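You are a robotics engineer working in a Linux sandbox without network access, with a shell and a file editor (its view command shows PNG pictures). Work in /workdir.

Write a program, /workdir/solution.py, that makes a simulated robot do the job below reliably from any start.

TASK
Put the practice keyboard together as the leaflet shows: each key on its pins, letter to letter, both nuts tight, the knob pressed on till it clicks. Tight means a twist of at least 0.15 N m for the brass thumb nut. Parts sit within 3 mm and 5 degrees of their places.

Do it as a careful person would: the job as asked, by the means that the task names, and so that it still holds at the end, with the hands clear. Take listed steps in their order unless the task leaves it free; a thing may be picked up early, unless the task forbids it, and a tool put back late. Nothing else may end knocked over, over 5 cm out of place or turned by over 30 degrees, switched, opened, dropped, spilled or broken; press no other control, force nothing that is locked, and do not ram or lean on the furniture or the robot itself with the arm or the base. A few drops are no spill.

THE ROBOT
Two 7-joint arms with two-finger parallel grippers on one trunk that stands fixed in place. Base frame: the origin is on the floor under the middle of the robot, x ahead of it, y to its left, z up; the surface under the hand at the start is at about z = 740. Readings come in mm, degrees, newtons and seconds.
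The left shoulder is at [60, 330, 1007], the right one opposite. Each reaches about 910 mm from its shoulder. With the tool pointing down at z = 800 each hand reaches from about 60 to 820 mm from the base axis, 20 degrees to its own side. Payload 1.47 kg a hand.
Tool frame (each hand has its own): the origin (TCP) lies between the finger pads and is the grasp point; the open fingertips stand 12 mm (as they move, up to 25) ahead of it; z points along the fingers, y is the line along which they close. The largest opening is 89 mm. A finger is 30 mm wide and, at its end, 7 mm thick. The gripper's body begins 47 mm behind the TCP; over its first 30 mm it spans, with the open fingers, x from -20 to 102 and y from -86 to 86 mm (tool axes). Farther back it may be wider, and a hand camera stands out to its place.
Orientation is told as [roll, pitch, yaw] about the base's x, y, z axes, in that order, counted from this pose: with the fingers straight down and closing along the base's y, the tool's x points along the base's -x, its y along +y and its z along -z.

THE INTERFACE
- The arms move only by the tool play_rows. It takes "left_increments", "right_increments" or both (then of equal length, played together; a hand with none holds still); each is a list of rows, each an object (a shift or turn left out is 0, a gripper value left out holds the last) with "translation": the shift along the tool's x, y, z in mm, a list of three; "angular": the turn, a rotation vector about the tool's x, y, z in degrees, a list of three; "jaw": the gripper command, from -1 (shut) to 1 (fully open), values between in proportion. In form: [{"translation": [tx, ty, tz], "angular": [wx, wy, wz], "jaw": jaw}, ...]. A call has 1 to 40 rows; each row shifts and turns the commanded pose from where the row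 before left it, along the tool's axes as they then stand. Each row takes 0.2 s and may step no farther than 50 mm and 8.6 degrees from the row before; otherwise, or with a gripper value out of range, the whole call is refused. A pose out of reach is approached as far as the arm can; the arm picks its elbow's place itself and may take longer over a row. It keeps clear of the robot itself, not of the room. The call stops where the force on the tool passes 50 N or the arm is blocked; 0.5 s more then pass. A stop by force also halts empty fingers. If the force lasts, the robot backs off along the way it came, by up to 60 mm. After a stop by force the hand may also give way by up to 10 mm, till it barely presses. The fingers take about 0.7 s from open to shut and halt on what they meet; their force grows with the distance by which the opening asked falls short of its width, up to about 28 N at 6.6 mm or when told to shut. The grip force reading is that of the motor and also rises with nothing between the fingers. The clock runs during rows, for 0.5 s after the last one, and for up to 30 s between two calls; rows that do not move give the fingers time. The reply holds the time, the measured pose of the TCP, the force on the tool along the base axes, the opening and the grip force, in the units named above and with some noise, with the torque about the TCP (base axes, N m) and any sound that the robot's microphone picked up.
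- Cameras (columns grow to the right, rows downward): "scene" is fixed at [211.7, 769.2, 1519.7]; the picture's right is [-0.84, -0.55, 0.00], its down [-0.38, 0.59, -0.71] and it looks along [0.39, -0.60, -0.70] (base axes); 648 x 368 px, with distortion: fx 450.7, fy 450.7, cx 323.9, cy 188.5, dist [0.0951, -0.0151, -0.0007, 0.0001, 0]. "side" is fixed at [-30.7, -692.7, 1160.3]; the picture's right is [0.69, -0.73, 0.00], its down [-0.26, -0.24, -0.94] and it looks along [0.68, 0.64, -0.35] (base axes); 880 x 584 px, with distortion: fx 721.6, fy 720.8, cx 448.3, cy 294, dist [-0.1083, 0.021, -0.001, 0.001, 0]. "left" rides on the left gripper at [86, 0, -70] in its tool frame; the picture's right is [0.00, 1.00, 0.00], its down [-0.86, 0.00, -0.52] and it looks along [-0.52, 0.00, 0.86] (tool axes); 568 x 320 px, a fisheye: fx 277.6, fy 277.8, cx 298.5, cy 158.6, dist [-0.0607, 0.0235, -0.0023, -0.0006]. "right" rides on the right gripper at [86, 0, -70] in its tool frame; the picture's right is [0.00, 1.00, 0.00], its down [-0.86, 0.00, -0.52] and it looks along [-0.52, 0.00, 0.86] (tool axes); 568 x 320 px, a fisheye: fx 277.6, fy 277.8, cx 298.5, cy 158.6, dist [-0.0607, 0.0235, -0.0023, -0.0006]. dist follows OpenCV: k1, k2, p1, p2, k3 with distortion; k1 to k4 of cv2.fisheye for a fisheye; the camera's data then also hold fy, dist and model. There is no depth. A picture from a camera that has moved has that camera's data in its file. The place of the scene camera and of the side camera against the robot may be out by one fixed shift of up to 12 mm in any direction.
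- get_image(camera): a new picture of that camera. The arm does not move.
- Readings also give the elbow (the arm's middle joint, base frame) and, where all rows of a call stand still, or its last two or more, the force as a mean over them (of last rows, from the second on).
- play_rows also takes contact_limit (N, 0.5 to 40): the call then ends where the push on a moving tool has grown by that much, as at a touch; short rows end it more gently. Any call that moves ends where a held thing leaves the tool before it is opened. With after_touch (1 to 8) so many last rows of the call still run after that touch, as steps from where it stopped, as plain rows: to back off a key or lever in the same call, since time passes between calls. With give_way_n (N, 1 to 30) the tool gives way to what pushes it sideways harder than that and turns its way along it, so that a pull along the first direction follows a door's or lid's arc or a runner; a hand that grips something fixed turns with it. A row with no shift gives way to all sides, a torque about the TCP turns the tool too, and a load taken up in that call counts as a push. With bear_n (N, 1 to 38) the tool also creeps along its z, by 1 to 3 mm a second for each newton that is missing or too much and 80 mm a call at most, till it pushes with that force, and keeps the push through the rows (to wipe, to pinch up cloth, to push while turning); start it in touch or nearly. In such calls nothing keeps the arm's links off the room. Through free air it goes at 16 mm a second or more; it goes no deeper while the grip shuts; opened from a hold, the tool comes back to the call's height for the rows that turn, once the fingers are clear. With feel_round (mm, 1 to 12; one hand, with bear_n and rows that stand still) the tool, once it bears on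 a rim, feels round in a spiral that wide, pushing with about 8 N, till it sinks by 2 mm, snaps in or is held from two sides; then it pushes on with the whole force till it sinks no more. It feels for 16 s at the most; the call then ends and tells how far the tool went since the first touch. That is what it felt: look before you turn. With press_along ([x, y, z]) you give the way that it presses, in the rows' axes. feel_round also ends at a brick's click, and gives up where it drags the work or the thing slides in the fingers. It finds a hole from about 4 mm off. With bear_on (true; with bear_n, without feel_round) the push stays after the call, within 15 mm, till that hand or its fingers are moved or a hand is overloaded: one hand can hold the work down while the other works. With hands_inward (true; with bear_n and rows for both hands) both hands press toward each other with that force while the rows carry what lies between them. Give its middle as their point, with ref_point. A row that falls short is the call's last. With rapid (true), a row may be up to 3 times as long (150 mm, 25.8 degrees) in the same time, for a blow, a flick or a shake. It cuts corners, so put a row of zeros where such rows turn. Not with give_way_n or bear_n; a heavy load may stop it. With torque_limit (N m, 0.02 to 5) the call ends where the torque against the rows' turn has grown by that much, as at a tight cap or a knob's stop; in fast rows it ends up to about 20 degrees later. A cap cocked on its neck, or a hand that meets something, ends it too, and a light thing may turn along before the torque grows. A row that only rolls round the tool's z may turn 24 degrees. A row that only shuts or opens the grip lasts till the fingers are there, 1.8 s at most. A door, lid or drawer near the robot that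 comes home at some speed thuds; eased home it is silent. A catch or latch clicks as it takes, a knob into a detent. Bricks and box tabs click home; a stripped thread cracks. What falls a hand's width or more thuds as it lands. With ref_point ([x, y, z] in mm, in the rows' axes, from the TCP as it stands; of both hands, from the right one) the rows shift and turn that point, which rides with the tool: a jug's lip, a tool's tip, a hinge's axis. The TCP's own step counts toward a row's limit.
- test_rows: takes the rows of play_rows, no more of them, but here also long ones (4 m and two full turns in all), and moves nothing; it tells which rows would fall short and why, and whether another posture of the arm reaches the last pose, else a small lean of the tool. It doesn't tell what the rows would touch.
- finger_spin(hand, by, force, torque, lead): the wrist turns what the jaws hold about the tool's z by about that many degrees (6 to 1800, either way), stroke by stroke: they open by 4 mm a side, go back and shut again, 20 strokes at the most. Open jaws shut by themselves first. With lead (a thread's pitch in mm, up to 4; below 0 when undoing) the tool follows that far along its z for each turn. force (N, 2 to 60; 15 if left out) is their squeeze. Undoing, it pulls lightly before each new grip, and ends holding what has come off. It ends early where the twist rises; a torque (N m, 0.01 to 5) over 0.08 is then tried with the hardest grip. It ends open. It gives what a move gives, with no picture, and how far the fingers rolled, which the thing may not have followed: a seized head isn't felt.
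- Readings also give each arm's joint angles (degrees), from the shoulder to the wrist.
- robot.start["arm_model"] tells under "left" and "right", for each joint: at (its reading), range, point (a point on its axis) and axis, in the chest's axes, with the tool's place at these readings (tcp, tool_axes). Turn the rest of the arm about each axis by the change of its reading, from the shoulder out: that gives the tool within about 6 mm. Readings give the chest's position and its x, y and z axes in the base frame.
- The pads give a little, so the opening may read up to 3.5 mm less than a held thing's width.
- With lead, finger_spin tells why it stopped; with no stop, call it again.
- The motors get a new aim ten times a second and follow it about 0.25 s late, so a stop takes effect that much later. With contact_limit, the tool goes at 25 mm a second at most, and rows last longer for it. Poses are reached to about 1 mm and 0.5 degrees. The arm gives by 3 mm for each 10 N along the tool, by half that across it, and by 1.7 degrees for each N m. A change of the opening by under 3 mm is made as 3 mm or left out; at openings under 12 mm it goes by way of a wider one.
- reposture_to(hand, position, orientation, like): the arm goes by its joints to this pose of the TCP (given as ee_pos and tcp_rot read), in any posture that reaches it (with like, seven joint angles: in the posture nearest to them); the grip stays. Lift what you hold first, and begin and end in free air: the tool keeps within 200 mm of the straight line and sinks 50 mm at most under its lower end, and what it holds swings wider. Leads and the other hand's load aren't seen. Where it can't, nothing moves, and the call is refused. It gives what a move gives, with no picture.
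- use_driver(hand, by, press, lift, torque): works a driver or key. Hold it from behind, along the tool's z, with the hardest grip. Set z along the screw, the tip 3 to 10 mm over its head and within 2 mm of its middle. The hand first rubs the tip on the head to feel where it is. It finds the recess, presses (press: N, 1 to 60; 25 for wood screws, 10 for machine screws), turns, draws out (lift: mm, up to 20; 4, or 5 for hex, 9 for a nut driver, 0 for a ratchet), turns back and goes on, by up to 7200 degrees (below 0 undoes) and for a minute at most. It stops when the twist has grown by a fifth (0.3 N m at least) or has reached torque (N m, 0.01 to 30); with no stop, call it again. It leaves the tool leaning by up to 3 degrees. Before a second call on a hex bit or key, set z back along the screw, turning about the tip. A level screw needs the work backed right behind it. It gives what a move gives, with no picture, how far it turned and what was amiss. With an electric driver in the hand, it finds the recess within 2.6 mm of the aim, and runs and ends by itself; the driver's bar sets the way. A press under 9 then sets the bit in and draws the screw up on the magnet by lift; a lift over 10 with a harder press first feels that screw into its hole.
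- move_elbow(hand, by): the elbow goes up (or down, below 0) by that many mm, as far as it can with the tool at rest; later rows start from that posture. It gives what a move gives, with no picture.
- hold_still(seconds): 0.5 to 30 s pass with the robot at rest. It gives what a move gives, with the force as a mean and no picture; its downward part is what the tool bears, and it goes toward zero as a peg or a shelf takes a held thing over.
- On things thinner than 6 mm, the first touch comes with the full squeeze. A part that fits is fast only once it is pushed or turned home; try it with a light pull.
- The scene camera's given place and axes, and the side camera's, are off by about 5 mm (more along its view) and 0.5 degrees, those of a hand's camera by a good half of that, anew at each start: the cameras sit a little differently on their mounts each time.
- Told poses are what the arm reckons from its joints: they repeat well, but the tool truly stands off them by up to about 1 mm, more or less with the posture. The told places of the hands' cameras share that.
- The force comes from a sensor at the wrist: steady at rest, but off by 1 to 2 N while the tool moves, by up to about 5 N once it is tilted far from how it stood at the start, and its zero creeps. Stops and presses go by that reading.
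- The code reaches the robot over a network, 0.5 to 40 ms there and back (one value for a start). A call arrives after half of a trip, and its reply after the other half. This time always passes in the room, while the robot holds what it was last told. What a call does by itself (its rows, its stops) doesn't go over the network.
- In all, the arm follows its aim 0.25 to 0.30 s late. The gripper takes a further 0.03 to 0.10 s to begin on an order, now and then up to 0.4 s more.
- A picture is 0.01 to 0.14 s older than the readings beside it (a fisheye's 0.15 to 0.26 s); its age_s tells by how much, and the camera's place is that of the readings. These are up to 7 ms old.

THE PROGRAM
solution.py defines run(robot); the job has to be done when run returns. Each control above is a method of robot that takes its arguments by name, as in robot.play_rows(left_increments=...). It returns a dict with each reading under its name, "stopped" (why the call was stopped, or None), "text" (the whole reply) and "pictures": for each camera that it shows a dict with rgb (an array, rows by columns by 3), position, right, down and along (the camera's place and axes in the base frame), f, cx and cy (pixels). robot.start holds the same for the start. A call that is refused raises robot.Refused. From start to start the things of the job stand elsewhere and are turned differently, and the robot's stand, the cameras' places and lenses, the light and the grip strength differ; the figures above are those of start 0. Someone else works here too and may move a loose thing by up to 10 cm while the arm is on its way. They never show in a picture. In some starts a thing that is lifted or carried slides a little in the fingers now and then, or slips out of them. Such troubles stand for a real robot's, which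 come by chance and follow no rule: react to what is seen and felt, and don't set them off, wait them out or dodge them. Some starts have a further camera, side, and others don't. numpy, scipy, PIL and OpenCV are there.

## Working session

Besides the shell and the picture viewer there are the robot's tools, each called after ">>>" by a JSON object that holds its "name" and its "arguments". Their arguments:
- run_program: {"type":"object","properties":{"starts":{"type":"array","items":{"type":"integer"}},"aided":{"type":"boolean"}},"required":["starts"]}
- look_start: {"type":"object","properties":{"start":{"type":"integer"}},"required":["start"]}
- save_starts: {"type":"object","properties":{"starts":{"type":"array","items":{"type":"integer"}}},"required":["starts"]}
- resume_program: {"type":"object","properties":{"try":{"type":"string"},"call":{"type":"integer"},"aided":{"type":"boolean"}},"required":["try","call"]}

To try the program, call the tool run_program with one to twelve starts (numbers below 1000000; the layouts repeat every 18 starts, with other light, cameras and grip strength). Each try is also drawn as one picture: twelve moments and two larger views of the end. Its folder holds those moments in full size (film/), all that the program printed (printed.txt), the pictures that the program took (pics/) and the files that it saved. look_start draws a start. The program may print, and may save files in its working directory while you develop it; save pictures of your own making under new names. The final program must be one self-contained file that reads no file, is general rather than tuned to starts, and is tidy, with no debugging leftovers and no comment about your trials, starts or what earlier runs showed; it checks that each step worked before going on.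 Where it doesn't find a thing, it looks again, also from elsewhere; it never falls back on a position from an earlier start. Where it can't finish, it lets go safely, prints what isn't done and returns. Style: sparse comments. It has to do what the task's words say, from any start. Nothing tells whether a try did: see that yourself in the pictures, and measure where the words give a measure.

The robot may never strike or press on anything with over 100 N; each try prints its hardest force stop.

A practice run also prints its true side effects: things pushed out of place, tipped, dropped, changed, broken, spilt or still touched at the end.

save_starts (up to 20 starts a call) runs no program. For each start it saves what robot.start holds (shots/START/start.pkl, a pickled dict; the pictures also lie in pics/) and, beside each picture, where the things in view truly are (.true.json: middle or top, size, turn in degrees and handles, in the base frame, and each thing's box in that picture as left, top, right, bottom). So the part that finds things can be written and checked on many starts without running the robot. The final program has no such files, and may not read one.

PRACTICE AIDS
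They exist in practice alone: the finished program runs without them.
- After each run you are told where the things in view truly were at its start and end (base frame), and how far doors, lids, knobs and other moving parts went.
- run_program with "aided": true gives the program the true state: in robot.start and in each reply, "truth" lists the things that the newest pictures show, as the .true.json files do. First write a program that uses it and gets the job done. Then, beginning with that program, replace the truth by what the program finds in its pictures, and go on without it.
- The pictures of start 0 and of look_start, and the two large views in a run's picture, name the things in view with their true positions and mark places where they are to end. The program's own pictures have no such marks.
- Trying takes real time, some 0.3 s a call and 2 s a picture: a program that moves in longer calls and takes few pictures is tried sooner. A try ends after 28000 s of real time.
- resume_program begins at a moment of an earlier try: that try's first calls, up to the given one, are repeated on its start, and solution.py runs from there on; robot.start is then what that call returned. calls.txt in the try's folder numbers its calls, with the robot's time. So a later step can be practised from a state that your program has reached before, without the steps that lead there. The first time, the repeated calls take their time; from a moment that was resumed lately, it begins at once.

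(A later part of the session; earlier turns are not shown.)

View /tmp/a.png

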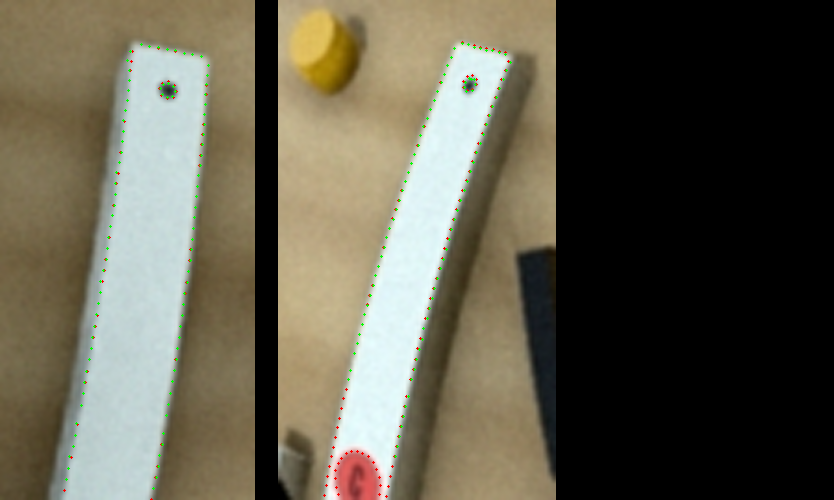

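```bash
cd /workdir/dev; ls -la; wc -l p*.py harness.py; cat mk.sh; cat p1_core.py
```

```text
total 14620
drwxr-xr-x 2 agent agent     4096 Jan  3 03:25 .
drwxr-xr-x 8 agent agent     4096 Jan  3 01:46 ..
-rw-r--r-- 1 agent agent 14736964 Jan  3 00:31 ba.pkl
-rw-r--r-- 1 agent agent     5024 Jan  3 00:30 ba.py
-rw-r--r-- 1 agent agent      178 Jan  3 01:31 bases.pkl
-rw-r--r-- 1 agent agent     1276 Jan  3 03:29 dv.py
-rw-r--r-- 1 agent agent     1023 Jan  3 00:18 e1.py
-rw-r--r-- 1 agent agent     1373 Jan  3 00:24 e2.py
-rw-r--r-- 1 agent agent     1294 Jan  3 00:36 e3.py
-rw-r--r-- 1 agent agent     1126 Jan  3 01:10 e4.py
-rw-r--r-- 1 agent agent     1448 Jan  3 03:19 e5.py
-rw-r--r-- 1 agent agent      752 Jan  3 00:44 fing.py
-rw-r--r-- 1 agent agent     1260 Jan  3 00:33 geo.py
-rw-r--r-- 1 agent agent     2910 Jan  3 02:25 harness.py
-rw-r--r-- 1 agent agent      998 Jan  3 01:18 k1.py
-rw-r--r-- 1 agent agent      212 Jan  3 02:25 mk.sh
-rw-r--r-- 1 agent agent      427 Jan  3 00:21 mont.py
-rw-r--r-- 1 agent agent     1313 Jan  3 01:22 ov.py
-rw-r--r-- 1 agent agent    13511 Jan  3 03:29 p1_core.py
-rw-r--r-- 1 agent agent    10757 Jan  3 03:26 p2_fit.py
-rw-r--r-- 1 agent agent    16009 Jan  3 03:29 p3_parts.py
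-rw-r--r-- 1 agent agent    11055 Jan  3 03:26 p4_plan.py
-rw-r--r-- 1 agent agent    13678 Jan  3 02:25 p5_job.py
-rw-r--r-- 1 agent agent    65010 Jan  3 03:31 sol.py
-rw-r--r-- 1 agent agent      867 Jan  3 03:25 t_col.py
-rw-r--r-- 1 agent agent     1962 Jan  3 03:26 t_find.py
-rw-r--r-- 1 agent agent     1761 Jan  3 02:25 t_plan.py
-rw-r--r-- 1 agent agent     2957 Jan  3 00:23 vlib.py
-rw-r--r-- 1 agent agent     3771 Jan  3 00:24 xlib.py
  348 p1_core.py
  214 p2_fit.py
  313 p3_parts.py
  216 p4_plan.py
  280 p5_job.py
   61 harness.py
 1432 total
cd /workdir/dev; cat p[0-9]*.py harness.py > ../solution.py
[ -n "$1" ] && echo "RESUME = ('$1', $2)" >> ../solution.py
python3 -m py_compile ../solution.py; python3 -m pyflakes ../solution.py 2>/dev/null | head
"""Puts the practice keyboard together: black keys, white keys, top panel, nuts, knob."""
import itertools
import math

import cv2
import numpy as np
from scipy.spatial import ConvexHull
from scipy.spatial.transform import Rotation

TABLE = 740.0
UP = np.array([0.0, 0.0, 1.0])
DOWN = np.diag([-1.0, 1.0, -1.0])
ARM_SPAN, WRIST_LENGTH, WRIST_OFFSET = 648.9, 246.9, 76.0


class Trouble(Exception):
    """A step did not come out as meant."""


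# ---------------------------------------------------------------- poses

def turn(vector):
    return Rotation.from_rotvec(vector, degrees=True).as_matrix()


def turn_of(matrix):
    return Rotation.from_matrix(matrix).as_rotvec(degrees=True)


def frame(position=(0, 0, 0), axes=None):
    pose = np.eye(4)
    pose[:3, 3] = position
    if axes is not None:
        pose[:3, :3] = axes
    return pose


def flat(x, y, z, yaw):
    return frame((x, y, z), turn([0, 0, yaw]))


def tool(position, yaw, lean=(0, 0)):
    return frame(position, turn([lean[0], lean[1], 0]) @ turn([0, 0, yaw]) @ DOWN)


def split(pose):
    """The yaw and lean that tool() makes this pose from."""
    axis = np.cross(-UP, pose[:3, 2])
    size = np.linalg.norm(axis)
    lean = axis * math.degrees(math.atan2(size, -pose[2, 2])) / max(size, 1e-9)
    level = turn(-lean) @ pose[:3, :3] @ DOWN
    return math.degrees(math.atan2(level[1, 0], level[0, 0])), lean[:2]


def inverse(pose):
    return np.linalg.inv(pose)


def apply(pose, points):
    return np.asarray(points, float) @ pose[:3, :3].T + pose[:3, 3]


def nudged(pose, change):
    return pose @ frame(change[:3], turn(change[3:6]))


def difference(pose, other):
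    """The change that nudges one pose into the other."""
    change = inverse(pose) @ other
    return np.r_[change[:3, 3], turn_of(change[:3, :3])]


def within(change, mm, degrees):
    return np.linalg.norm(change[:3]) <= mm and np.linalg.norm(change[3:6]) <= degrees


def shifted(pose, by):
    return frame(by) @ pose


def raised(pose, by):
    return shifted(pose, (0, 0, by))


def backed(pose, by):
    return pose @ frame((0, 0, -by))


def yaw_of(pose):
    return math.degrees(math.atan2(pose[1, 0], pose[0, 0]))


def wrap(angle):
    return (angle + 180.0) % 360.0 - 180.0


def tip_length(opening):
    return math.sqrt(55.0 ** 2 - ((opening - 17.0) / 2) ** 2) - 29.8


# ---------------------------------------------------------------- cameras

MOUNT = frame((86.0, 0.0, -70.0), turn([0, -31.15, 0]) @ turn([0, 0, 90]))


class View:
    """One picture, with its lens and the pose it was taken from."""

    def __init__(self, picture, hand=None, opening=None, mount=None, tool_pose=None):
        self.rgb = np.asarray(picture["rgb"], np.float32)
        self.focal = np.array([picture["f"], picture.get("fy", picture["f"])], float)
        self.centre = np.array([picture["cx"], picture["cy"]], float)
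        self.dist = np.r_[picture.get("dist", ()), np.zeros(5)]
        self.fisheye = picture.get("model") == "fisheye"
        axes = np.stack([picture["right"], picture["down"], picture["along"]], 1)
        self.told = frame(picture["position"], Rotation.from_matrix(axes).as_matrix())
        self.hand, self.opening, self.masks = hand, opening, {}
        self.tool = self.told @ inverse(MOUNT) if tool_pose is None else tool_pose
        self.pose = self.told if mount is None else nudged(self.told, mount)

    def pixels(self, points, pose=None):
        x, y, z = np.moveaxis(apply(inverse(self.pose if pose is None else pose), points), -1, 0)
        k = self.dist
        if self.fisheye:
            r = np.hypot(x, y) + 1e-9
            t = np.minimum(np.arctan2(r, z), 1.6)
            q = t * t
            scale = t * (1 + q * (k[0] + q * (k[1] + q * (k[2] + q * k[3])))) / r
            u, v = x * scale, y * scale
        else:
            z = np.maximum(z, 1e-3)
            x, y = np.clip(x / z, -1.3, 1.3), np.clip(y / z, -1.3, 1.3)
            q = x * x + y * y
            scale = 1 + q * (k[0] + q * (k[1] + q * k[4]))
            u = x * scale + 2 * k[2] * x * y + k[3] * (q + 2 * x * x)
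            v = y * scale + 2 * k[3] * x * y + k[2] * (q + 2 * y * y)
        return np.stack([u, v], -1) * self.focal + self.centre

    def sample(self, pixels, image=None, how=cv2.INTER_LINEAR):
        grid = np.asarray(pixels, np.float32)
        rows = grid.reshape(1, -1, 2) if grid.ndim == 2 else grid
        found = cv2.remap(self.rgb if image is None else image, rows, None, how)
        return found[0] if grid.ndim == 2 else found

    def clear(self, grow=2):
        """Mask of the pixels that show neither the fingers nor the lens's rim."""
        key = (grow, self.pose.tobytes())
        if key not in self.masks:
            v, u = np.ogrid[:self.rgb.shape[0], :self.rgb.shape[1]]
            mask = (np.hypot(u - self.centre[0], v - self.centre[1]) < 0.98 * self.focal[0]).astype(np.uint8)
            mask[[0, -1]] = mask[:, [0, -1]] = 0
            for side, block in itertools.product((-1, 1), finger_blocks(self.opening)):
                corners = self.pixels(apply(self.tool, block * (1, side, 1)))
                cv2.fillConvexPoly(mask, cv2.convexHull(np.round(corners).astype(np.int32)), 0)
            self.masks[key] = cv2.erode(mask, np.ones((2 * grow + 1,) * 2, np.uint8))
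        return self.masks[key]

    def from_above(self, area, z, step, image=None):
        """The plane at height z as a picture whose rows run along x and columns along y."""
        x, y = np.mgrid[area[0]:area[1]:step, area[2]:area[3]:step]
        pixels = self.pixels(np.stack([x, y, np.full(x.shape, float(z))], -1))
        seen = self.sample(pixels, self.clear(4 if self.hand else 1), cv2.INTER_NEAREST) > 0
        return self.sample(pixels, image), seen


def box(xs, ys, zs):
    return np.array(list(itertools.product(xs, ys, zs)), float)


def finger_blocks(opening):
    half, tip = opening / 2, tip_length(opening)
    return [box((-15, 15), (half, half + 7), (tip - 42, tip)),
            box((-10, 10), (half, half + 13), (tip - 42, tip - 18)),
            np.vstack([box((-15, 15), (half - 1, half + 18), (tip - 40,)),
                       box((-15, 15), (half - 10, half + 55), (tip - 75,))])]


# ---------------------------------------------------------------- arms

class Arm:
    def __init__(self, robot, name):
        self.robot, self.name = robot, name
        self.side = 1 if name == "left" else -1
        self.reply = robot.start
        point = robot.start["arm_model"][name]["point"][1]
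        self.shoulder = np.array(robot.start["chest position"]) + point
        self.mount = np.zeros(6)
        self.parked = False
        self.resync()

    def read(self, what):
        return np.array(self.reply[f"{self.name}_{what}"], float)

    @property
    def pose(self):
        axes = Rotation.from_euler("xyz", self.read("tcp_rot"), degrees=True).as_matrix()
        return frame(self.read("ee_pos"), axes @ DOWN)

    @property
    def opening(self):
        return float(self.read("gripper_width"))

    def resync(self):
        self.aim, self.trust = self.pose, 1
        self.wind = self.winding(self.aim, self.read("joint angles")[6] + 180)

    def bearing(self, position):
        return math.degrees(math.atan2(position[1] - self.shoulder[1], position[0] - self.shoulder[0]))

    def winding(self, pose, near):
        """The tool's yaw against the arm's bearing; the last joint allows 0 to 360."""
        return near + wrap(self.side * (split(pose)[0] - self.bearing(pose[:3, 3])) - near)

    def slack(self, pose):
        """How many mm the arm could still stretch at this pose."""
        z = pose[..., :3, 2]
        wrist = pose[..., :3, 3] - WRIST_LENGTH * z - self.shoulder
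        along = (wrist * z).sum(-1)
        across = np.linalg.norm(wrist - along[..., None] * z, axis=-1)
        return ARM_SPAN - np.hypot(along, across - WRIST_OFFSET)

    def within_reach(self, pose, slack=6):
        """The pose, leant outward as far as the arm needs it."""
        outward = math.radians(self.bearing(pose[:3, 3]))
        more = turn([math.sin(outward), -math.cos(outward), 0])
        pose = pose.copy()
        for _ in range(60):
            if self.slack(pose) >= slack:
                break
            pose[:3, :3] = more @ pose[:3, :3]
        return pose

    def rows(self, poses, step=48.0, angle=8.3):
        rows, last = [], self.aim
        for pose in poses:
            shift = pose[:3, 3] - last[:3, 3]
            spin = turn_of(last[:3, :3].T @ pose[:3, :3])
            count = max(1, math.ceil(np.linalg.norm(shift) / step), math.ceil(np.linalg.norm(spin) / angle))
            for i in range(count):
                axes = last[:3, :3] @ turn(spin * i / count)
                rows.append({"translation": (axes.T @ shift / count).tolist(), "angular": (spin / count).tolist()})
            last = pose
        return rows

    def play(self, rows, **options):
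        self.reply = self.robot.play_rows(**{self.name + "_increments": rows}, **options)
        return self.reply["stopped"]

    def follow(self, poses, step=48.0, opening=None):
        """Moves through free air."""
        rows = self.rows(poses, step)
        if opening is not None:
            rows[0]["jaw"] = jaw_for(opening)
        for first in range(0, len(rows), 40):
            stopped = self.play(rows[first:first + 40])
            if stopped or "out of reach" in self.reply["text"]:
                self.resync()
                raise Trouble(f"the {self.name} arm did not get there ({stopped or 'out of reach'})")
        self.aim = poses[-1].copy()
        self.wind = self.winding(self.aim, self.read("joint angles")[6] + 180)
        if self.astray():
            self.rest()
            if self.astray():
                self.resync()
                raise Trouble(f"the {self.name} arm fell short")

    def error(self):
        return difference(self.aim, self.pose)

    def astray(self):
        return not within(self.error(), 6, 2)

    def sweep(self, start, goal, wind):
        """Poses from start to goal that turn the wrist the way it can go; also the final winding."""
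        end = self.winding(goal, wind)
        if not -6 <= end <= 366:
            end %= 360
        lean, lean_end = split(start)[1], split(goal)[1]
        shift = goal[:3, 3] - start[:3, 3]
        yaw_change = self.side * (end - wind) + self.bearing(goal[:3, 3]) - self.bearing(start[:3, 3])
        count = math.ceil(max(np.linalg.norm(shift) / 45, (abs(yaw_change) + np.linalg.norm(lean_end - lean)) / 7.3))
        poses = []
        for part in np.r_[0.35, 1:count, count - 0.35] / count if count > 1 else []:
            position = start[:3, 3] + shift * part
            yaw = self.bearing(position) + self.side * (wind + (end - wind) * part)
            poses.append(self.within_reach(tool(position, yaw, lean + (lean_end - lean) * part), 4))
        return poses + [goal], end

    def path(self, goals):
        poses, last, wind = [], self.aim, self.wind
        for goal in goals:
            more, wind = self.sweep(last, goal, wind)
            poses += more
            last = goal
        return poses

    def move(self, *goals, **options):
        self.follow(self.path(goals), **options)

    def settle(self, goal):
        """Moves to a pose nearby and corrects till the readings agree with it."""
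        self.move(goal)
        for _ in range(3):
            error = difference(self.pose, goal)
            if within(error * (1, 1, 0.4, 0.5, 0.5, 1), 0.35, 0.17):
                break
            self.follow([nudged(self.aim, 0.85 * error)])

    def touch(self, goal, limit, step):
        """Goes straight to the goal unless it meets something; tells how many mm were left."""
        start, way = self.aim, goal[:3, 3] - self.aim[:3, 3]
        rows = self.rows([goal], max(step, np.linalg.norm(way) / 39))
        if not self.play(rows, contact_limit=limit):
            self.aim = goal.copy()
            return 0.0
        part = np.clip((self.pose[:3, 3] - start[:3, 3]) @ way / (way @ way), 0, 1)
        self.aim = frame(start[:3, 3] + part * way, start[:3, :3] @ turn(part * turn_of(start[:3, :3].T @ goal[:3, :3])))
        return max(0.01, (1 - part) * float(np.linalg.norm(way)))

    def bear(self, force, rows=3, **options):
        """Presses along the fingers with this force."""
        self.play([{}] * rows if isinstance(rows, int) else rows, bear_n=force, **options)
        self.resync()

    def grip(self, opening):
        self.play([{"jaw": jaw_for(opening)}])
        return self.opening

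    def rest(self):
        """Waits till the arm stands; the commanded pose is the running mean of what the readings then say of it."""
        self.reply = self.robot.hold_still(seconds=0.5)
        if not self.astray():
            self.trust = min(self.trust + 1, 8)
            self.aim = nudged(self.aim, self.error() / self.trust)

    def look(self):
        self.rest()
        picture = self.robot.get_image(camera=self.name)["pictures"][self.name]
        return View(picture, self.name, self.opening, self.mount, self.pose)

    def eye_on(self, target, distance, yaw, pitch=0.0):
        """The tool pose from which the hand's camera looks at a point."""
        pose = frame(target, turn([0, 0, yaw]) @ turn([0, pitch, 0]) @ DOWN @ MOUNT[:3, :3])
        return self.within_reach(pose @ frame((0, 0, -distance)) @ inverse(MOUNT))


def jaw_for(opening):
    return float(np.clip(opening / 44.5 - 1, -1, 1))
```

```bash
cd /workdir/dev; cat p2_fit.py
```

```text
# ---------------------------------------------------------------- fitting outlines to pictures

class Outline:
    """Points on a thing's edges, each with the way out of the thing and the colour step across the edge."""

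    def __init__(self):
        self.points, self.tangents, self.outward, self.step = (np.zeros((0, 3)) for _ in range(4))
        self.tags = np.zeros(0, str)

    def add(self, points, tangents, outward, step, tag):
        count = len(points)
        for name, value in (("points", points), ("tangents", tangents), ("outward", outward), ("step", step)):
            setattr(self, name, np.vstack([getattr(self, name), np.broadcast_to(value, (count, 3))]))
        self.tags = np.r_[self.tags, np.broadcast_to(tag, count)]
        return self

    def line(self, a, b, step, tag="", spacing=4.0, outward=None):
        """Seen from above, the thing lies to the left of the way from a to b."""
        a, b = np.array(a, float), np.array(b, float)
        length = np.linalg.norm(b - a)
        along = (b - a) / length
        count = max(1, round(length / spacing))
        inset = min(1.0, length / 4)
        places = inset + (np.arange(count) + 0.5) / count * (length - 2 * inset)
        outward = np.cross(along, UP) if outward is None else outward
        return self.add(a + places[:, None] * along, along, outward, step, tag)

    def ring(self, centre, radius, step, tag="", count=16):
        angles = np.arange(count) * 2 * np.pi / count
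        outward = np.stack([np.cos(angles), np.sin(angles), 0 * angles], 1)
        return self.add(np.array(centre) + radius * outward, np.cross(UP, outward), outward, step, tag)

    def loop(self, corners, z, step, tag="", spacing=4.0):
        for a, b in zip(corners, corners[1:] + corners[:1]):
            if math.dist(a, b) > 1:
                self.line((*a, z), (*b, z), step, tag, spacing)
        return self

    def only(self, keep):
        part = Outline()
        for name in vars(self):
            setattr(part, name, getattr(self, name)[keep])
        return part


def find_edges(view, camera, pose, outline, reach, clear):
    """Looks across each projected point, up to reach pixels, for the expected colour step."""
    pixels = view.pixels(apply(pose, outline.points), camera)
    along = view.pixels(apply(pose, outline.points + 0.2 * outline.tangents), camera) - pixels
    out = view.pixels(apply(pose, outline.points + 0.2 * outline.outward), camera) - pixels
    along /= np.linalg.norm(along, axis=1, keepdims=True) + 1e-9
    normal = along[:, ::-1] * (1, -1)
    normal *= np.where((normal * out).sum(1) < 0, -1, 1)[:, None]
    offsets = np.arange(-reach - 1.25, reach + 1.26, 0.25)
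    grid = pixels[:, None] + offsets[None, :, None] * normal[:, None]
    colour = sum(view.sample(grid + side * along[:, None], how=cv2.INTER_CUBIC) for side in (-0.7, 0, 0.7)) / 3
    level = (colour * outline.step[:, None]).sum(2)
    drop = level[:, :-8] - level[:, 8:]
    offsets = offsets[4:-4]
    peaks = (drop[:, 1:-1] >= drop[:, :-2]) & (drop[:, 1:-1] > drop[:, 2:])
    merit = np.where(peaks, drop[:, 1:-1] * (1 - 0.35 * (offsets[1:-1] / reach) ** 2), 0)
    best = merit.argmax(1) + 1
    row = np.arange(len(best))
    before, top, after = drop[row, best - 1], drop[row, best], drop[row, best + 1]
    offset = offsets[best] + 0.125 * np.clip((before - after) / np.minimum(before - 2 * top + after, -1e-6), -1, 1)
    found = pixels + offset[:, None] * normal
    seen = view.sample(pixels, clear, cv2.INTER_NEAREST) > 0
    strong = seen & (merit.max(1) > 7) & (view.sample(found, clear, cv2.INTER_NEAREST) > 0)
    return found, normal, strong, seen


class Fit:
    """Adjusts numbers so that outlines fall on edges; layout(numbers) gives (camera, pose) for each shot."""

    def __init__(self, shots, layout, spread, reaches, start=None):
        spread = np.array(spread, float)
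        masks = [view.clear() for view, _ in shots]
        x = np.zeros(len(spread)) if start is None else np.array(start, float)

        def misses(numbers):
            return np.concatenate([((view.pixels(apply(pose, outline.points), camera) - found) * normal).sum(1)
                                   for (view, outline), (camera, pose), (found, normal, _, _)
                                   in zip(shots, layout(numbers), edges)])

        for reach in reaches:
            edges = [find_edges(view, camera, pose, outline, reach, mask)
                     for (view, outline), (camera, pose), mask in zip(shots, layout(x), masks)]
            strong = np.concatenate([edge[2] for edge in edges])
            miss = misses(x)
            slope = np.stack([(misses(x + 0.01 * unit) - miss) / 0.01 for unit in np.eye(len(x))], 1)
            change = np.zeros(len(x))
            for scale in np.geomspace(reach, max(0.3, reach / 7), 6):
                weight = strong / (1 + ((miss + slope @ change) / scale) ** 2) ** 2 / max(0.35, reach / 5) ** 2
                stiffness = slope.T @ (weight[:, None] * slope) + np.diag(spread ** -2.0)
                change = -np.linalg.solve(stiffness, slope.T @ (weight * miss) + x / spread ** 2)
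            x = x + change
        self.x = x
        self.miss = misses(x)
        self.seen = np.concatenate([edge[3] for edge in edges])
        self.strong, self.good = strong, strong & (np.abs(self.miss) < 0.8)
        self.tags = np.concatenate([outline.tags for _, outline in shots])
        self.doubt = np.sqrt(np.diag(np.linalg.inv(stiffness)))

    def share(self, *tags):
        chosen = self.seen & (np.isin(self.tags, tags) if tags else True)
        return self.good[chosen].sum() / max(chosen.sum(), 1)

    def count(self, *tags):
        return int((self.good & (np.isin(self.tags, tags) if tags else True)).sum())


def fit_pose(views, outline, pose, spread, reaches):
    """The pose of a thing; spread tells how far each of its six numbers may be out."""
    fit = Fit([(view, outline) for view in views], lambda x: [(view.pose, nudged(pose, x)) for view in views],
              spread, reaches)
    fit.pose = nudged(pose, fit.x)
    return fit


# ---------------------------------------------------------------- the keyboard's base
# Its frame: x from the low keys to the high ones, y toward the back, z up from the table.

PITCH, LOW_C_X = 23.5, -60.0
DOT_Y, WHITE_PIN_Y, BLACK_PIN_Y, REAR_PIN_Y = -83.0, -52.0, -10.0, 64.0
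FLOOR_Z, FELT_Z, SEAT_Z, DECK_Z = 20.0, 21.4, 22.0, 39.5
BASE_X, BASE_Y, WELL_X, WELL_Y = (-149.7, 147.3), (-93.0, 89.0), (-72.5, 117.0), (-76.0, 77.0)
NOTES = ("low C", "D", "E", "F", "G", "A", "B", "high C")
DOT_COLOURS = ((205, 40, 35), (235, 135, 40), (225, 205, 50), (50, 165, 70), (50, 175, 220), (150, 105, 215),
               (235, 150, 200), (205, 40, 35))
BRIGHT = np.array([0.3, 0.59, 0.11])
REDDER = np.array([0.7, 0.0, -0.7])


def base_outline(felts):
    outline = Outline()
    for i in range(8):
        outline.ring((LOW_C_X + i * PITCH, DOT_Y, FLOOR_Z), 7.1, (0.65, 0.5, -0.2), "dot")
    for i in range(7):
        y = -66.45 + 6.48 * i
        outline.line((-137, y - 1.5, DECK_Z), (-88, y - 1.5, DECK_Z), -BRIGHT, "slot", 10)
        outline.line((-88, y + 1.5, DECK_Z), (-137, y + 1.5, DECK_Z), -BRIGHT, "slot", 10)
    if felts:
        for y in (WHITE_PIN_Y, BLACK_PIN_Y, REAR_PIN_Y):
            outline.line((-50, y - 8.15, FELT_Z), (100, y - 8.15, FELT_Z), REDDER, "felt", 8)
        for y in (WHITE_PIN_Y, BLACK_PIN_Y):
            outline.line((100, y + 8.15, FELT_Z), (-50, y + 8.15, FELT_Z), REDDER, "felt", 8)
    return outline


def spot_base(view):
    """A rough pose of the base from its row of coloured dots, or None."""
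    area, step = (330, 800, -400, 500), 1.5
    picture, seen = view.from_above(area, TABLE + FLOOR_Z, step)
    red, green, blue = np.moveaxis(np.log(picture + 20), -1, 0)
    rim = np.zeros((17, 17), np.float32)
    cv2.circle(rim, (8, 8), 7, 1)
    around = lambda image: cv2.filter2D(image, -1, rim / rim.sum())
    within = lambda image: cv2.GaussianBlur(image, (0, 0), 2)
    warm = np.log(picture[..., 0] + picture[..., 1] + 30)
    dot = np.clip(within(warm) - around(warm), -0.3, 0.6) * np.clip(around(blue - red) * 3, 0, 1) * seen
    tint = np.clip(within(blue - green), -0.5, 0.5) * np.clip(dot, 0, None)
    best = (2.2, None)
    for yaw in np.arange(-135, -44.9, 1.5):
        along = turn([0, 0, yaw])[:2, 0] * PITCH / step
        total = 0
        for i, sign in enumerate((0, -1, -1, -1, 0, 1, 1, 0)):
            rows, columns = (i - 3.5) * along
            move = np.float32([[1, 0, -columns], [0, 1, -rows]])
            total = total + cv2.warpAffine((dot + sign * tint).astype(np.float32), move, dot.shape[::-1])
        row, column = np.unravel_index(total.argmax(), total.shape)
        if total[row, column] > best[0]:
            middle = flat(area[0] + row * step, area[2] + column * step, TABLE, yaw)
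            best = (total[row, column], middle @ frame((-LOW_C_X - 3.5 * PITCH, -DOT_Y, 0)))
    return best[1]


def locate_base(view, felts=True):
    """The base as one picture shows it, whether or not that camera is calibrated."""
    pose = spot_base(view)
    if pose is None:
        return None
    outline = base_outline(felts)
    pose = fit_pose([view], outline.only(outline.tags != "slot"), pose, (6, 6, 6, 0.3, 0.3, 2), (5, 4, 3, 2)).pose
    fit = fit_pose([view], outline, pose, (3, 3, 3, 0.3, 0.3, 1), (2, 1.5, 1.5))
    return fit if fit.count("dot") > 60 and fit.share() > 0.55 else None


def calibrate(views, fits):
    """A hand camera's offset on its mount and the base's pose, from views of the base at several yaws."""
    first = fits[0].pose
    base = flat(first[0, 3], first[1, 3], TABLE, yaw_of(first))
    place = lambda x: base @ flat(x[6], x[7], x[8], x[9])
    marks = box((-60, 105), (-83, 64), (20,))
    spread = np.array([4, 4, 5, 0.4, 0.4, 0.4, 20, 20, 0.3, 5])

    def apart(x):
        gaps = [apply(inverse(nudged(view.told, x)) @ place(x), marks) - apply(inverse(view.pose) @ fit.pose, marks)
                for view, fit in zip(views, fits)]
        return np.r_[np.ravel(gaps) / 0.5, x / spread]

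    x = np.zeros(10)
    for _ in range(3):
        miss = apart(x)
        slope = np.stack([(apart(x + 0.01 * unit) - miss) / 0.01 for unit in np.eye(10)], 1)
        x = x - np.linalg.lstsq(slope, miss, rcond=None)[0]
    wobble = np.tile([0.1, 0.1, 0.15], len(views))
    layout = lambda x: [(shifted(nudged(view.told, x), x[10 + 3 * i:13 + 3 * i]), place(x))
                        for i, view in enumerate(views)]
    fit = Fit([(view, base_outline(True)) for view in views], layout, np.r_[spread, wobble], (2, 1.5, 1.5),
              np.r_[x, 0 * wobble])
    fit.mount, fit.pose = fit.x[:6], place(fit.x)
    return fit
```

```bash
cd /workdir/dev; cat p3_parts.py
```

```text
# ---------------------------------------------------------------- the loose parts
# A key's frame has the base's y, so that it only moves along x and z to its seat.

def slab(xs, ys, zs, top_xs=None, top_ys=None):
    ring = lambda x, y, z: np.array([(x[0], y[0], z), (x[1], y[0], z), (x[1], y[1], z), (x[0], y[1], z)], float)
    return ring(xs, ys, zs[0]), ring(top_xs or xs, top_ys or ys, zs[1])


def drum(radii, zs):
    angles = np.arange(24) * np.pi / 12
    return tuple(np.stack([r * np.cos(angles), r * np.sin(angles), 0 * angles + z], 1) for r, z in zip(radii, zs))


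class Shape:
    """A part as convex pieces, with the colour step at its rim and the marks on its top."""

    def __init__(self, name, pieces, step=None, marks=None):
        self.name, self.pieces, self.marks, self.rimmed = name, pieces, marks or Outline(), step is not None
        self.corners = np.vstack([np.vstack(piece) for piece in pieces])
        self.low, self.high = self.corners.min(0), self.corners.max(0)
        self.middle = (self.low + self.high) / 2
        self.faces = [np.unique(ConvexHull(np.vstack(piece)).equations.round(6), axis=0) for piece in pieces]
        self.edges = Outline()
        for lower, upper in pieces:
            for a, b in [*zip(lower, np.roll(lower, 1, 0)), *zip(upper, np.roll(upper, 1, 0)), *zip(lower, upper)]:
                self.edges.line(a, b, step if self.rimmed else BRIGHT, "rim", 3.5, outward=UP)

    def blocks(self, eye, points, before=np.inf):
        """Which sight lines from the eye through the points meet the part."""
        hit = np.zeros(len(points), bool)
        for faces in self.faces:
            closing = (points - eye) @ faces[:, :3].T
            when = -(faces[:, :3] @ eye + faces[:, 3]) / np.where(np.abs(closing) < 1e-9, 1e-9, closing)
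            enter = np.where(closing < 0, when, 0).max(1)
            hit |= (enter < np.where(closing >= 0, when, np.inf).min(1)) & (enter < before)
        return hit

    def outline(self, view, pose):
        eye = apply(inverse(pose), view.pose[:3, 3])
        points = self.edges.points
        side = np.cross(self.edges.tangents, points - eye)
        side /= np.linalg.norm(side, axis=1, keepdims=True) + 1e-9
        plus, minus = self.blocks(eye, points + 0.05 * side), self.blocks(eye, points - 0.05 * side)
        shown = (plus != minus) & self.rimmed
        rim = self.edges.only(shown)
        rim.outward = np.where(plus[:, None], -side, side)[shown]
        marks = self.marks.only(~self.blocks(eye, self.marks.points, 0.995))
        return rim.add(marks.points, marks.tangents, marks.outward, marks.step, marks.tags)


KEY_FRONT, KEY_NOTCH, KEY_REAR, KEY_TOP, KEY_DOT_Y = -74.0, -26.0, 76.0, 16.0, -57.5
SLOT_EDGES = LOW_C_X - PITCH / 2 + np.r_[np.arange(5) * 3 * PITCH / 5, (3 + np.arange(8) * 4 / 7) * PITCH, 8 * PITCH]
SLOT_X = (SLOT_EDGES[:-1] + SLOT_EDGES[1:]) / 2
WHITE_SLOTS, BLACK_SLOTS = (0, 2, 4, 5, 7, 9, 11, 12), (1, 3, 6, 8, 10)


def white_key(index):
    slot, centre = WHITE_SLOTS[index], LOW_C_X + index * PITCH
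    tail = (SLOT_EDGES[slot] - centre + 0.5, SLOT_EDGES[slot + 1] - centre - 0.5)
    tint = np.array(DOT_COLOURS[index]) - 235.0
    marks = Outline().ring((0, KEY_DOT_Y, KEY_TOP), 8.6, tint / np.abs(tint).sum(), "dot", 24)
    marks.ring((SLOT_X[slot] - centre, REAR_PIN_Y, KEY_TOP), 2.5, -BRIGHT, "hole", 8)
    right = [(11.25, KEY_FRONT), (11.25, KEY_NOTCH), (tail[1], KEY_NOTCH), (tail[1], KEY_REAR)]
    left = [(tail[0], KEY_REAR), (tail[0], KEY_NOTCH), (-11.25, KEY_NOTCH), (-11.25, KEY_FRONT)]
    marks.loop(right + left, KEY_TOP, (0.1, 0.3, 0.6), "rim", 3.0)
    return Shape(NOTES[index], [slab((-11.25, 11.25), (KEY_FRONT, KEY_NOTCH), (0, KEY_TOP)),
                                slab(tail, (KEY_NOTCH - 1, KEY_REAR), (0, KEY_TOP))], marks=marks)


def panel_marks():
    marks = Outline().loop([(-110, -4), (110, -4), (110, 4), (-110, 4)], 12, (0.6, 0.4, 0), "stripe")
    for x in (-136, 136):
        marks.ring((x, 0, 12), 3.3, (0, -0.4, -0.6), "hole", 10)
    return marks


WHITE_KEYS = [white_key(index) for index in range(8)]
BLACK_KEY = Shape("black key", [slab((-5.75, 5.75), (-25, KEY_REAR), (0, KEY_TOP)),
                                slab((-5.75, 5.75), (-25, 37.5), (KEY_TOP, 27), (-5, 5), (-21.5, 37.5))],
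                  (-0.5, -0.3, -0.3))
PANEL = Shape("top panel", [slab((-150, 150), (-25, 25), (0, 12))], -REDDER, panel_marks())
GOLD_RIM, GOLD_TOP = (0.4, 0.3, -1.0), (0.4, 0.6, -0.7)
NUT = Shape("nut", [drum((9.7, 11.9), (0, 9.5)), drum((11.9, 10), (9.5, 15))], GOLD_RIM,
            Outline().ring((0, 0, 15), 10, GOLD_TOP, "top", 24))
KNOB = Shape("knob", [drum((11.3, 10.7), (0, 17.3))], GOLD_RIM, Outline().ring((0, 0, 17.3), 10.7, GOLD_TOP, "top", 24))


class Part:
    def __init__(self, shape, pose, merit=1.0):
        self.shape, self.pose, self.merit = shape, pose, merit

    @property
    def centre(self):
        return apply(self.pose, self.shape.middle)

    def distance(self, points):
        """How far points lie beside the part, seen from above."""
        corners = apply(self.pose, self.shape.corners)[:, :2].astype(np.float32)
        middle, size, angle = cv2.minAreaRect(corners)
        local = (np.asarray(points)[..., :2] - middle) @ turn([0, 0, angle])[:2, :2]
        return np.linalg.norm(np.maximum(np.abs(local) - np.array(size) / 2, 0), axis=-1)


def fit_shape(views, shape, pose, spread, reaches):
    """Like fit_pose, but turning about the part's middle and with its rim as each view sees it."""
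    middle = frame(shape.middle)
    place = lambda x: nudged(pose @ middle, x) @ inverse(middle)
    spread = np.r_[spread, [0.5] * 2 * (len(views) - 1)]
    layout = lambda x: [(shifted(view.pose, (*x[4 + 2 * i:6 + 2 * i], 0)) if i else view.pose, place(x))
                        for i, view in enumerate(views)]
    fit = None
    for stage in reaches:
        now = pose if fit is None else place(fit.x)
        fit = Fit([(view, shape.outline(view, now)) for view in views], layout, spread, stage, fit and fit.x)
    fit.pose = place(fit.x)
    return fit


# ---------------------------------------------------------------- finding parts on the table

PALE, DARK, GOLD, BLUE = range(4)


def ramp(values, low, high):
    return np.clip((values - low) / (high - low), 0, 1)


def classify(view):
    """For each pixel, how pale, dark, golden, blue or wooden it is, judged against the table top."""
    if not hasattr(view, "classes"):
        soft = cv2.GaussianBlur(view.rgb, (0, 0), 0.8)
        warmth = np.log((soft[..., 0] + 12) / (soft[..., 2] + 12))
        light = (soft @ BRIGHT).astype(np.float32)
        likely = (view.clear(6) > 0) & (warmth > 0.2) & (warmth < 1.1) & (soft[..., 1] > 0.65 * soft[..., 0]) & (light > 60)
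        usual = np.median(warmth[likely]) if likely.sum() > 2000 else 0.55
        weight = (likely & (np.abs(warmth - usual) < 0.25)).astype(np.float32) + 1e-5
        spread = lambda image: cv2.blur(cv2.blur(image, (31, 31)), (31, 31))
        view.shine = light / np.maximum(spread(light * weight) / spread(weight), 50)
        grey = ramp(warmth, 0.7 * usual, 0.35 * usual)
        blue = ramp(warmth, -0.35, -0.6)
        dark = np.maximum(ramp(view.shine, 0.55, 0.4), grey * ramp(view.shine, 0.75, 0.6)) * (1 - blue)
        gold = ramp(warmth, usual + 0.35, usual + 0.7) * (1 - dark) * (soft[..., 1] > 0.55 * soft[..., 0])
        pale = grey * ramp(view.shine, 0.65, 0.85) * (1 - blue)
        wood = np.clip(1 - pale - dark - gold - blue, 0, 1) * (soft[..., 1] > 0.6 * soft[..., 0])
        view.classes = np.dstack([pale, dark, gold, blue]).astype(np.float32), wood.astype(np.float32)
    return view.classes


def sharpness(view, points):
    """How well a view shows the table at these points."""
    ray = view.pose[:3, 3] - points
    distance = np.linalg.norm(ray, axis=-1)
    return (view.focal[0] / distance) ** 2 * np.maximum(ray[..., 2] / distance, 0) ** 3


class Chart:
    """What several views together show on the table, seen from above."""
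    corner, step, size = np.array([160.0, -620.0]), 2.0, (440, 730)

    def __init__(self, views):
        x, y = np.mgrid[:self.size[0], :self.size[1]] * self.step + self.corner[:, None, None]
        points = np.stack([x, y, np.full(x.shape, TABLE + 14)], -1)
        total, self.cover, self.bare = 0, 0, False
        for view in views:
            pixels, ground, clear = view.pixels(points), view.pixels(points - 14 * UP), view.clear(4)
            sharp = sharpness(view, points).astype(np.float32)
            weight = sharp * view.sample(pixels, clear, cv2.INTER_NEAREST)
            kinds, wood = classify(view)
            total = total + weight[..., None] * view.sample(pixels, kinds)
            self.cover = self.cover + weight
            self.bare = self.bare | (view.sample(ground, wood * clear) > 0.6) & (sharp > 0.01)
        self.classes = total / (self.cover[..., None] + 1e-3)

    @classmethod
    def cells(cls, points):
        return (np.asarray(points)[..., :2] - cls.corner) / cls.step

    @classmethod
    def index(cls, points):
        cells = np.round(cls.cells(points)).astype(np.int32)
        return tuple(np.clip(cells[..., i], 0, cls.size[i] - 1) for i in (0, 1))

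    def bars(self, kind, length, width, rim, least):
        """Places where a bar of this kind stands out from what lies round it: (score, x, y, direction)."""
        image = np.ascontiguousarray(self.classes[..., kind])
        half = int((length / 2 + rim) / self.step) + 2
        row, column = np.mgrid[-half:half + 1, -half:half + 1] * self.step
        best, heading = np.full(image.shape, -1.0, np.float32), np.zeros(image.shape)
        for angle in np.arange(0, 180, 450 / length) if length > width else [0]:
            c, s = math.cos(math.radians(angle)), math.sin(math.radians(angle))
            along, across = np.abs(row * c + column * s), np.abs(column * c - row * s)
            inside = ramp(along - length / 2, 1, -1) * ramp(across - width / 2, 1, -1)
            beside = (along < length / 2) * (np.abs(across - width / 2 - rim) < 3)
            beyond = (across < width / 2) * (np.abs(along - length / 2 - rim / 2) < 3)
            kernel = inside / inside.sum() - 0.7 * beside / beside.sum() - 0.3 * beyond / beyond.sum()
            score = cv2.filter2D(image, -1, kernel.astype(np.float32), borderType=cv2.BORDER_CONSTANT)
            heading[score > best] = angle
            best = np.maximum(best, score)
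        on_table = cv2.blur(self.bare.astype(np.float32), (half + 15,) * 2) > 0.3
        rows, columns = np.nonzero(on_table & (best > least) & (best >= cv2.dilate(best, np.ones((11, 11), np.uint8))))
        return sorted(((best[r, c], *(self.corner + self.step * np.array([r, c])), heading[r, c]) for r, c in zip(rows, columns)), reverse=True)


def best_views(views, pose, shape, count=3):
    """The views that show most of a part most sharply."""
    points = apply(pose, shape.edges.points[::5])
    merits = []
    for view in views:
        shown = view.sample(view.pixels(points), view.clear(), cv2.INTER_NEAREST).mean()
        merits.append(shown ** 2 * sharpness(view, points).mean() * (shown > 0.4))
    return [views[i] for i in np.argsort(merits)[::-1][:count] if merits[i] > max(0.02, 0.12 * max(merits))]


def circle(centre, radius, count=16):
    return Outline().ring(centre, radius, BRIGHT, count=count).points


def carry(poses, points):
    """The points as each of a stack of poses carries them."""
    return np.einsum("nij,pj->npi", poses[:, :3, :3], points) + poses[:, None, :3, 3]


def hue_of(colours):
    level = np.log(np.asarray(colours, float) + 25)
    return level - level.mean(-1, keepdims=True)


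def dot_gaps(views, poses):
    """For a white key at each pose: how far the colour where its dot would be lies from each note's."""
    spots = np.vstack([circle((0, KEY_DOT_Y, KEY_TOP), 6.3, 12), circle((0, -39, KEY_TOP), 6, 6)])
    hues, gaps = hue_of(DOT_COLOURS), np.full((len(poses), 8), np.nan)
    for view in views:
        pixels = view.pixels(carry(poses, spots))
        shown = (view.sample(pixels, view.clear(), cv2.INTER_NEAREST) > 0).mean(1) > 0.9
        shown &= sharpness(view, poses[:, :3, 3]) > 0.1
        seen = hue_of(view.sample(pixels))
        white = seen[:, 12:].mean(1, keepdims=True)
        seen = seen[:, :12] - white
        strength = np.clip(seen.mean(1) @ hues.T / (hues ** 2).sum(1), 0.4, 1.4)
        apart = np.linalg.norm(seen[:, :, None] - strength[:, None, :, None] * hues, axis=-1).mean(1)
        gap = apart / (strength * np.linalg.norm(hues, axis=1)) + 2 * np.maximum(np.linalg.norm(white, axis=-1) - 0.15, 0)
        gaps = np.fmin(gaps, np.where(shown[:, None], gap, np.nan))
    return np.nan_to_num(gaps, nan=9.0)


ROUGH, ROUGH_REACH = (5, 6, 0.3, 0.01, 0.01, 3), ((5, 4), (3, 2, 1.5))
STOCK = {**dict.fromkeys(WHITE_KEYS, 1), BLACK_KEY: 5, PANEL: 1, NUT: 2, KNOB: 1}


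def merit_of(part):
    return part.merit


def lying(shape, x, y, yaw):
    return flat(x, y, TABLE, yaw) @ frame(-shape.middle * (1, 1, 0))


def rated(views, shape, pose, reaches=ROUGH_REACH):
    """The part as fitted to the views that show it best, with a merit between 0 and 1."""
    near = best_views(views, pose, shape)
    if not near:
        return Part(shape, pose, 0.0)
    fit = fit_shape(near, shape, pose, ROUGH, reaches)
    merit = np.mean((fit.strong / (1 + (fit.miss / 0.9) ** 4))[fit.seen]) if fit.seen.any() else 0.0
    if shape in WHITE_KEYS:
        merit -= 0.6 * np.clip(dot_gaps(views, fit.pose[None])[0, WHITE_KEYS.index(shape)] - 0.3, 0, 1)
    return Part(shape, fit.pose, merit)


def white_key_at(views, x, y, heading):
    found = []
    for yaw in (heading - 90, heading + 90):
        pose = lying(WHITE_KEYS[1], x, y, yaw)
        tries = np.array([pose @ frame((dx, dy, 0)) for dx in range(-8, 9, 2) for dy in range(-20, 21, 2)])
        gaps = dot_gaps(views, tries)
        for index in np.argsort(gaps.min(0))[:3]:
            if gaps[:, index].min() < 0.6:
                found.append(rated(views, WHITE_KEYS[index], tries[gaps[:, index].argmin()]))
    return found


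def guess_parts(views, chart, wanted):
    guesses = []
    if wanted & set(WHITE_KEYS):
        for _, x, y, heading in chart.bars(PALE, 150, 13, 15, 0.35)[:24]:
            guesses += white_key_at(views, x, y, heading)
    if BLACK_KEY in wanted:
        for _, x, y, heading in chart.bars(DARK, 98, 10, 16, 0.3)[:12]:
            guesses += [rated(views, BLACK_KEY, lying(BLACK_KEY, x, y, heading + way) @ frame((0, along, 0)))
                        for way in (-90, 90) for along in (-6, 6)]
    if wanted & {NUT, KNOB}:
        for _, x, y, _ in chart.bars(GOLD, 18, 18, 14, 0.25)[:8]:
            guesses.append(max((rated(views, shape, lying(shape, x, y, 0)) for shape in (NUT, KNOB)), key=merit_of))
    if PANEL in wanted:
        for _, x, y, heading in chart.bars(BLUE, 296, 46, 8, 0.35)[:3]:
            guesses.append(rated(views, PANEL, lying(PANEL, x, y, heading)))
    return guesses


def find_parts(views, chart, stock, known=()):
    """The best matches on the bare table for so many parts of each shape, other than the known ones."""
    parts, wanted = [], {shape for shape in stock if stock[shape] > 0}
    for part in sorted(guess_parts(views, chart, wanted), key=merit_of, reverse=True):
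        low, high = part.shape.low - 16, part.shape.high + 16
        around = Outline().loop([low[:2], (high[0], low[1]), high[:2], (low[0], high[1])], 0, BRIGHT).points
        on_table = chart.bare[chart.index(apply(part.pose, around))].mean()
        inside = apply(part.pose, part.shape.middle + np.linspace(-0.4, 0.4, 9)[:, None] * (high - low - 32) * (0, 1, 0))
        if (part.merit > 0.5 and on_table > 0.55 and sum(other.shape is part.shape for other in parts) < stock.get(part.shape, 0)
                and all((other.distance(inside) > 0).mean() > 0.6 for other in (*parts, *known))):
            parts.append(part)
    return parts
```

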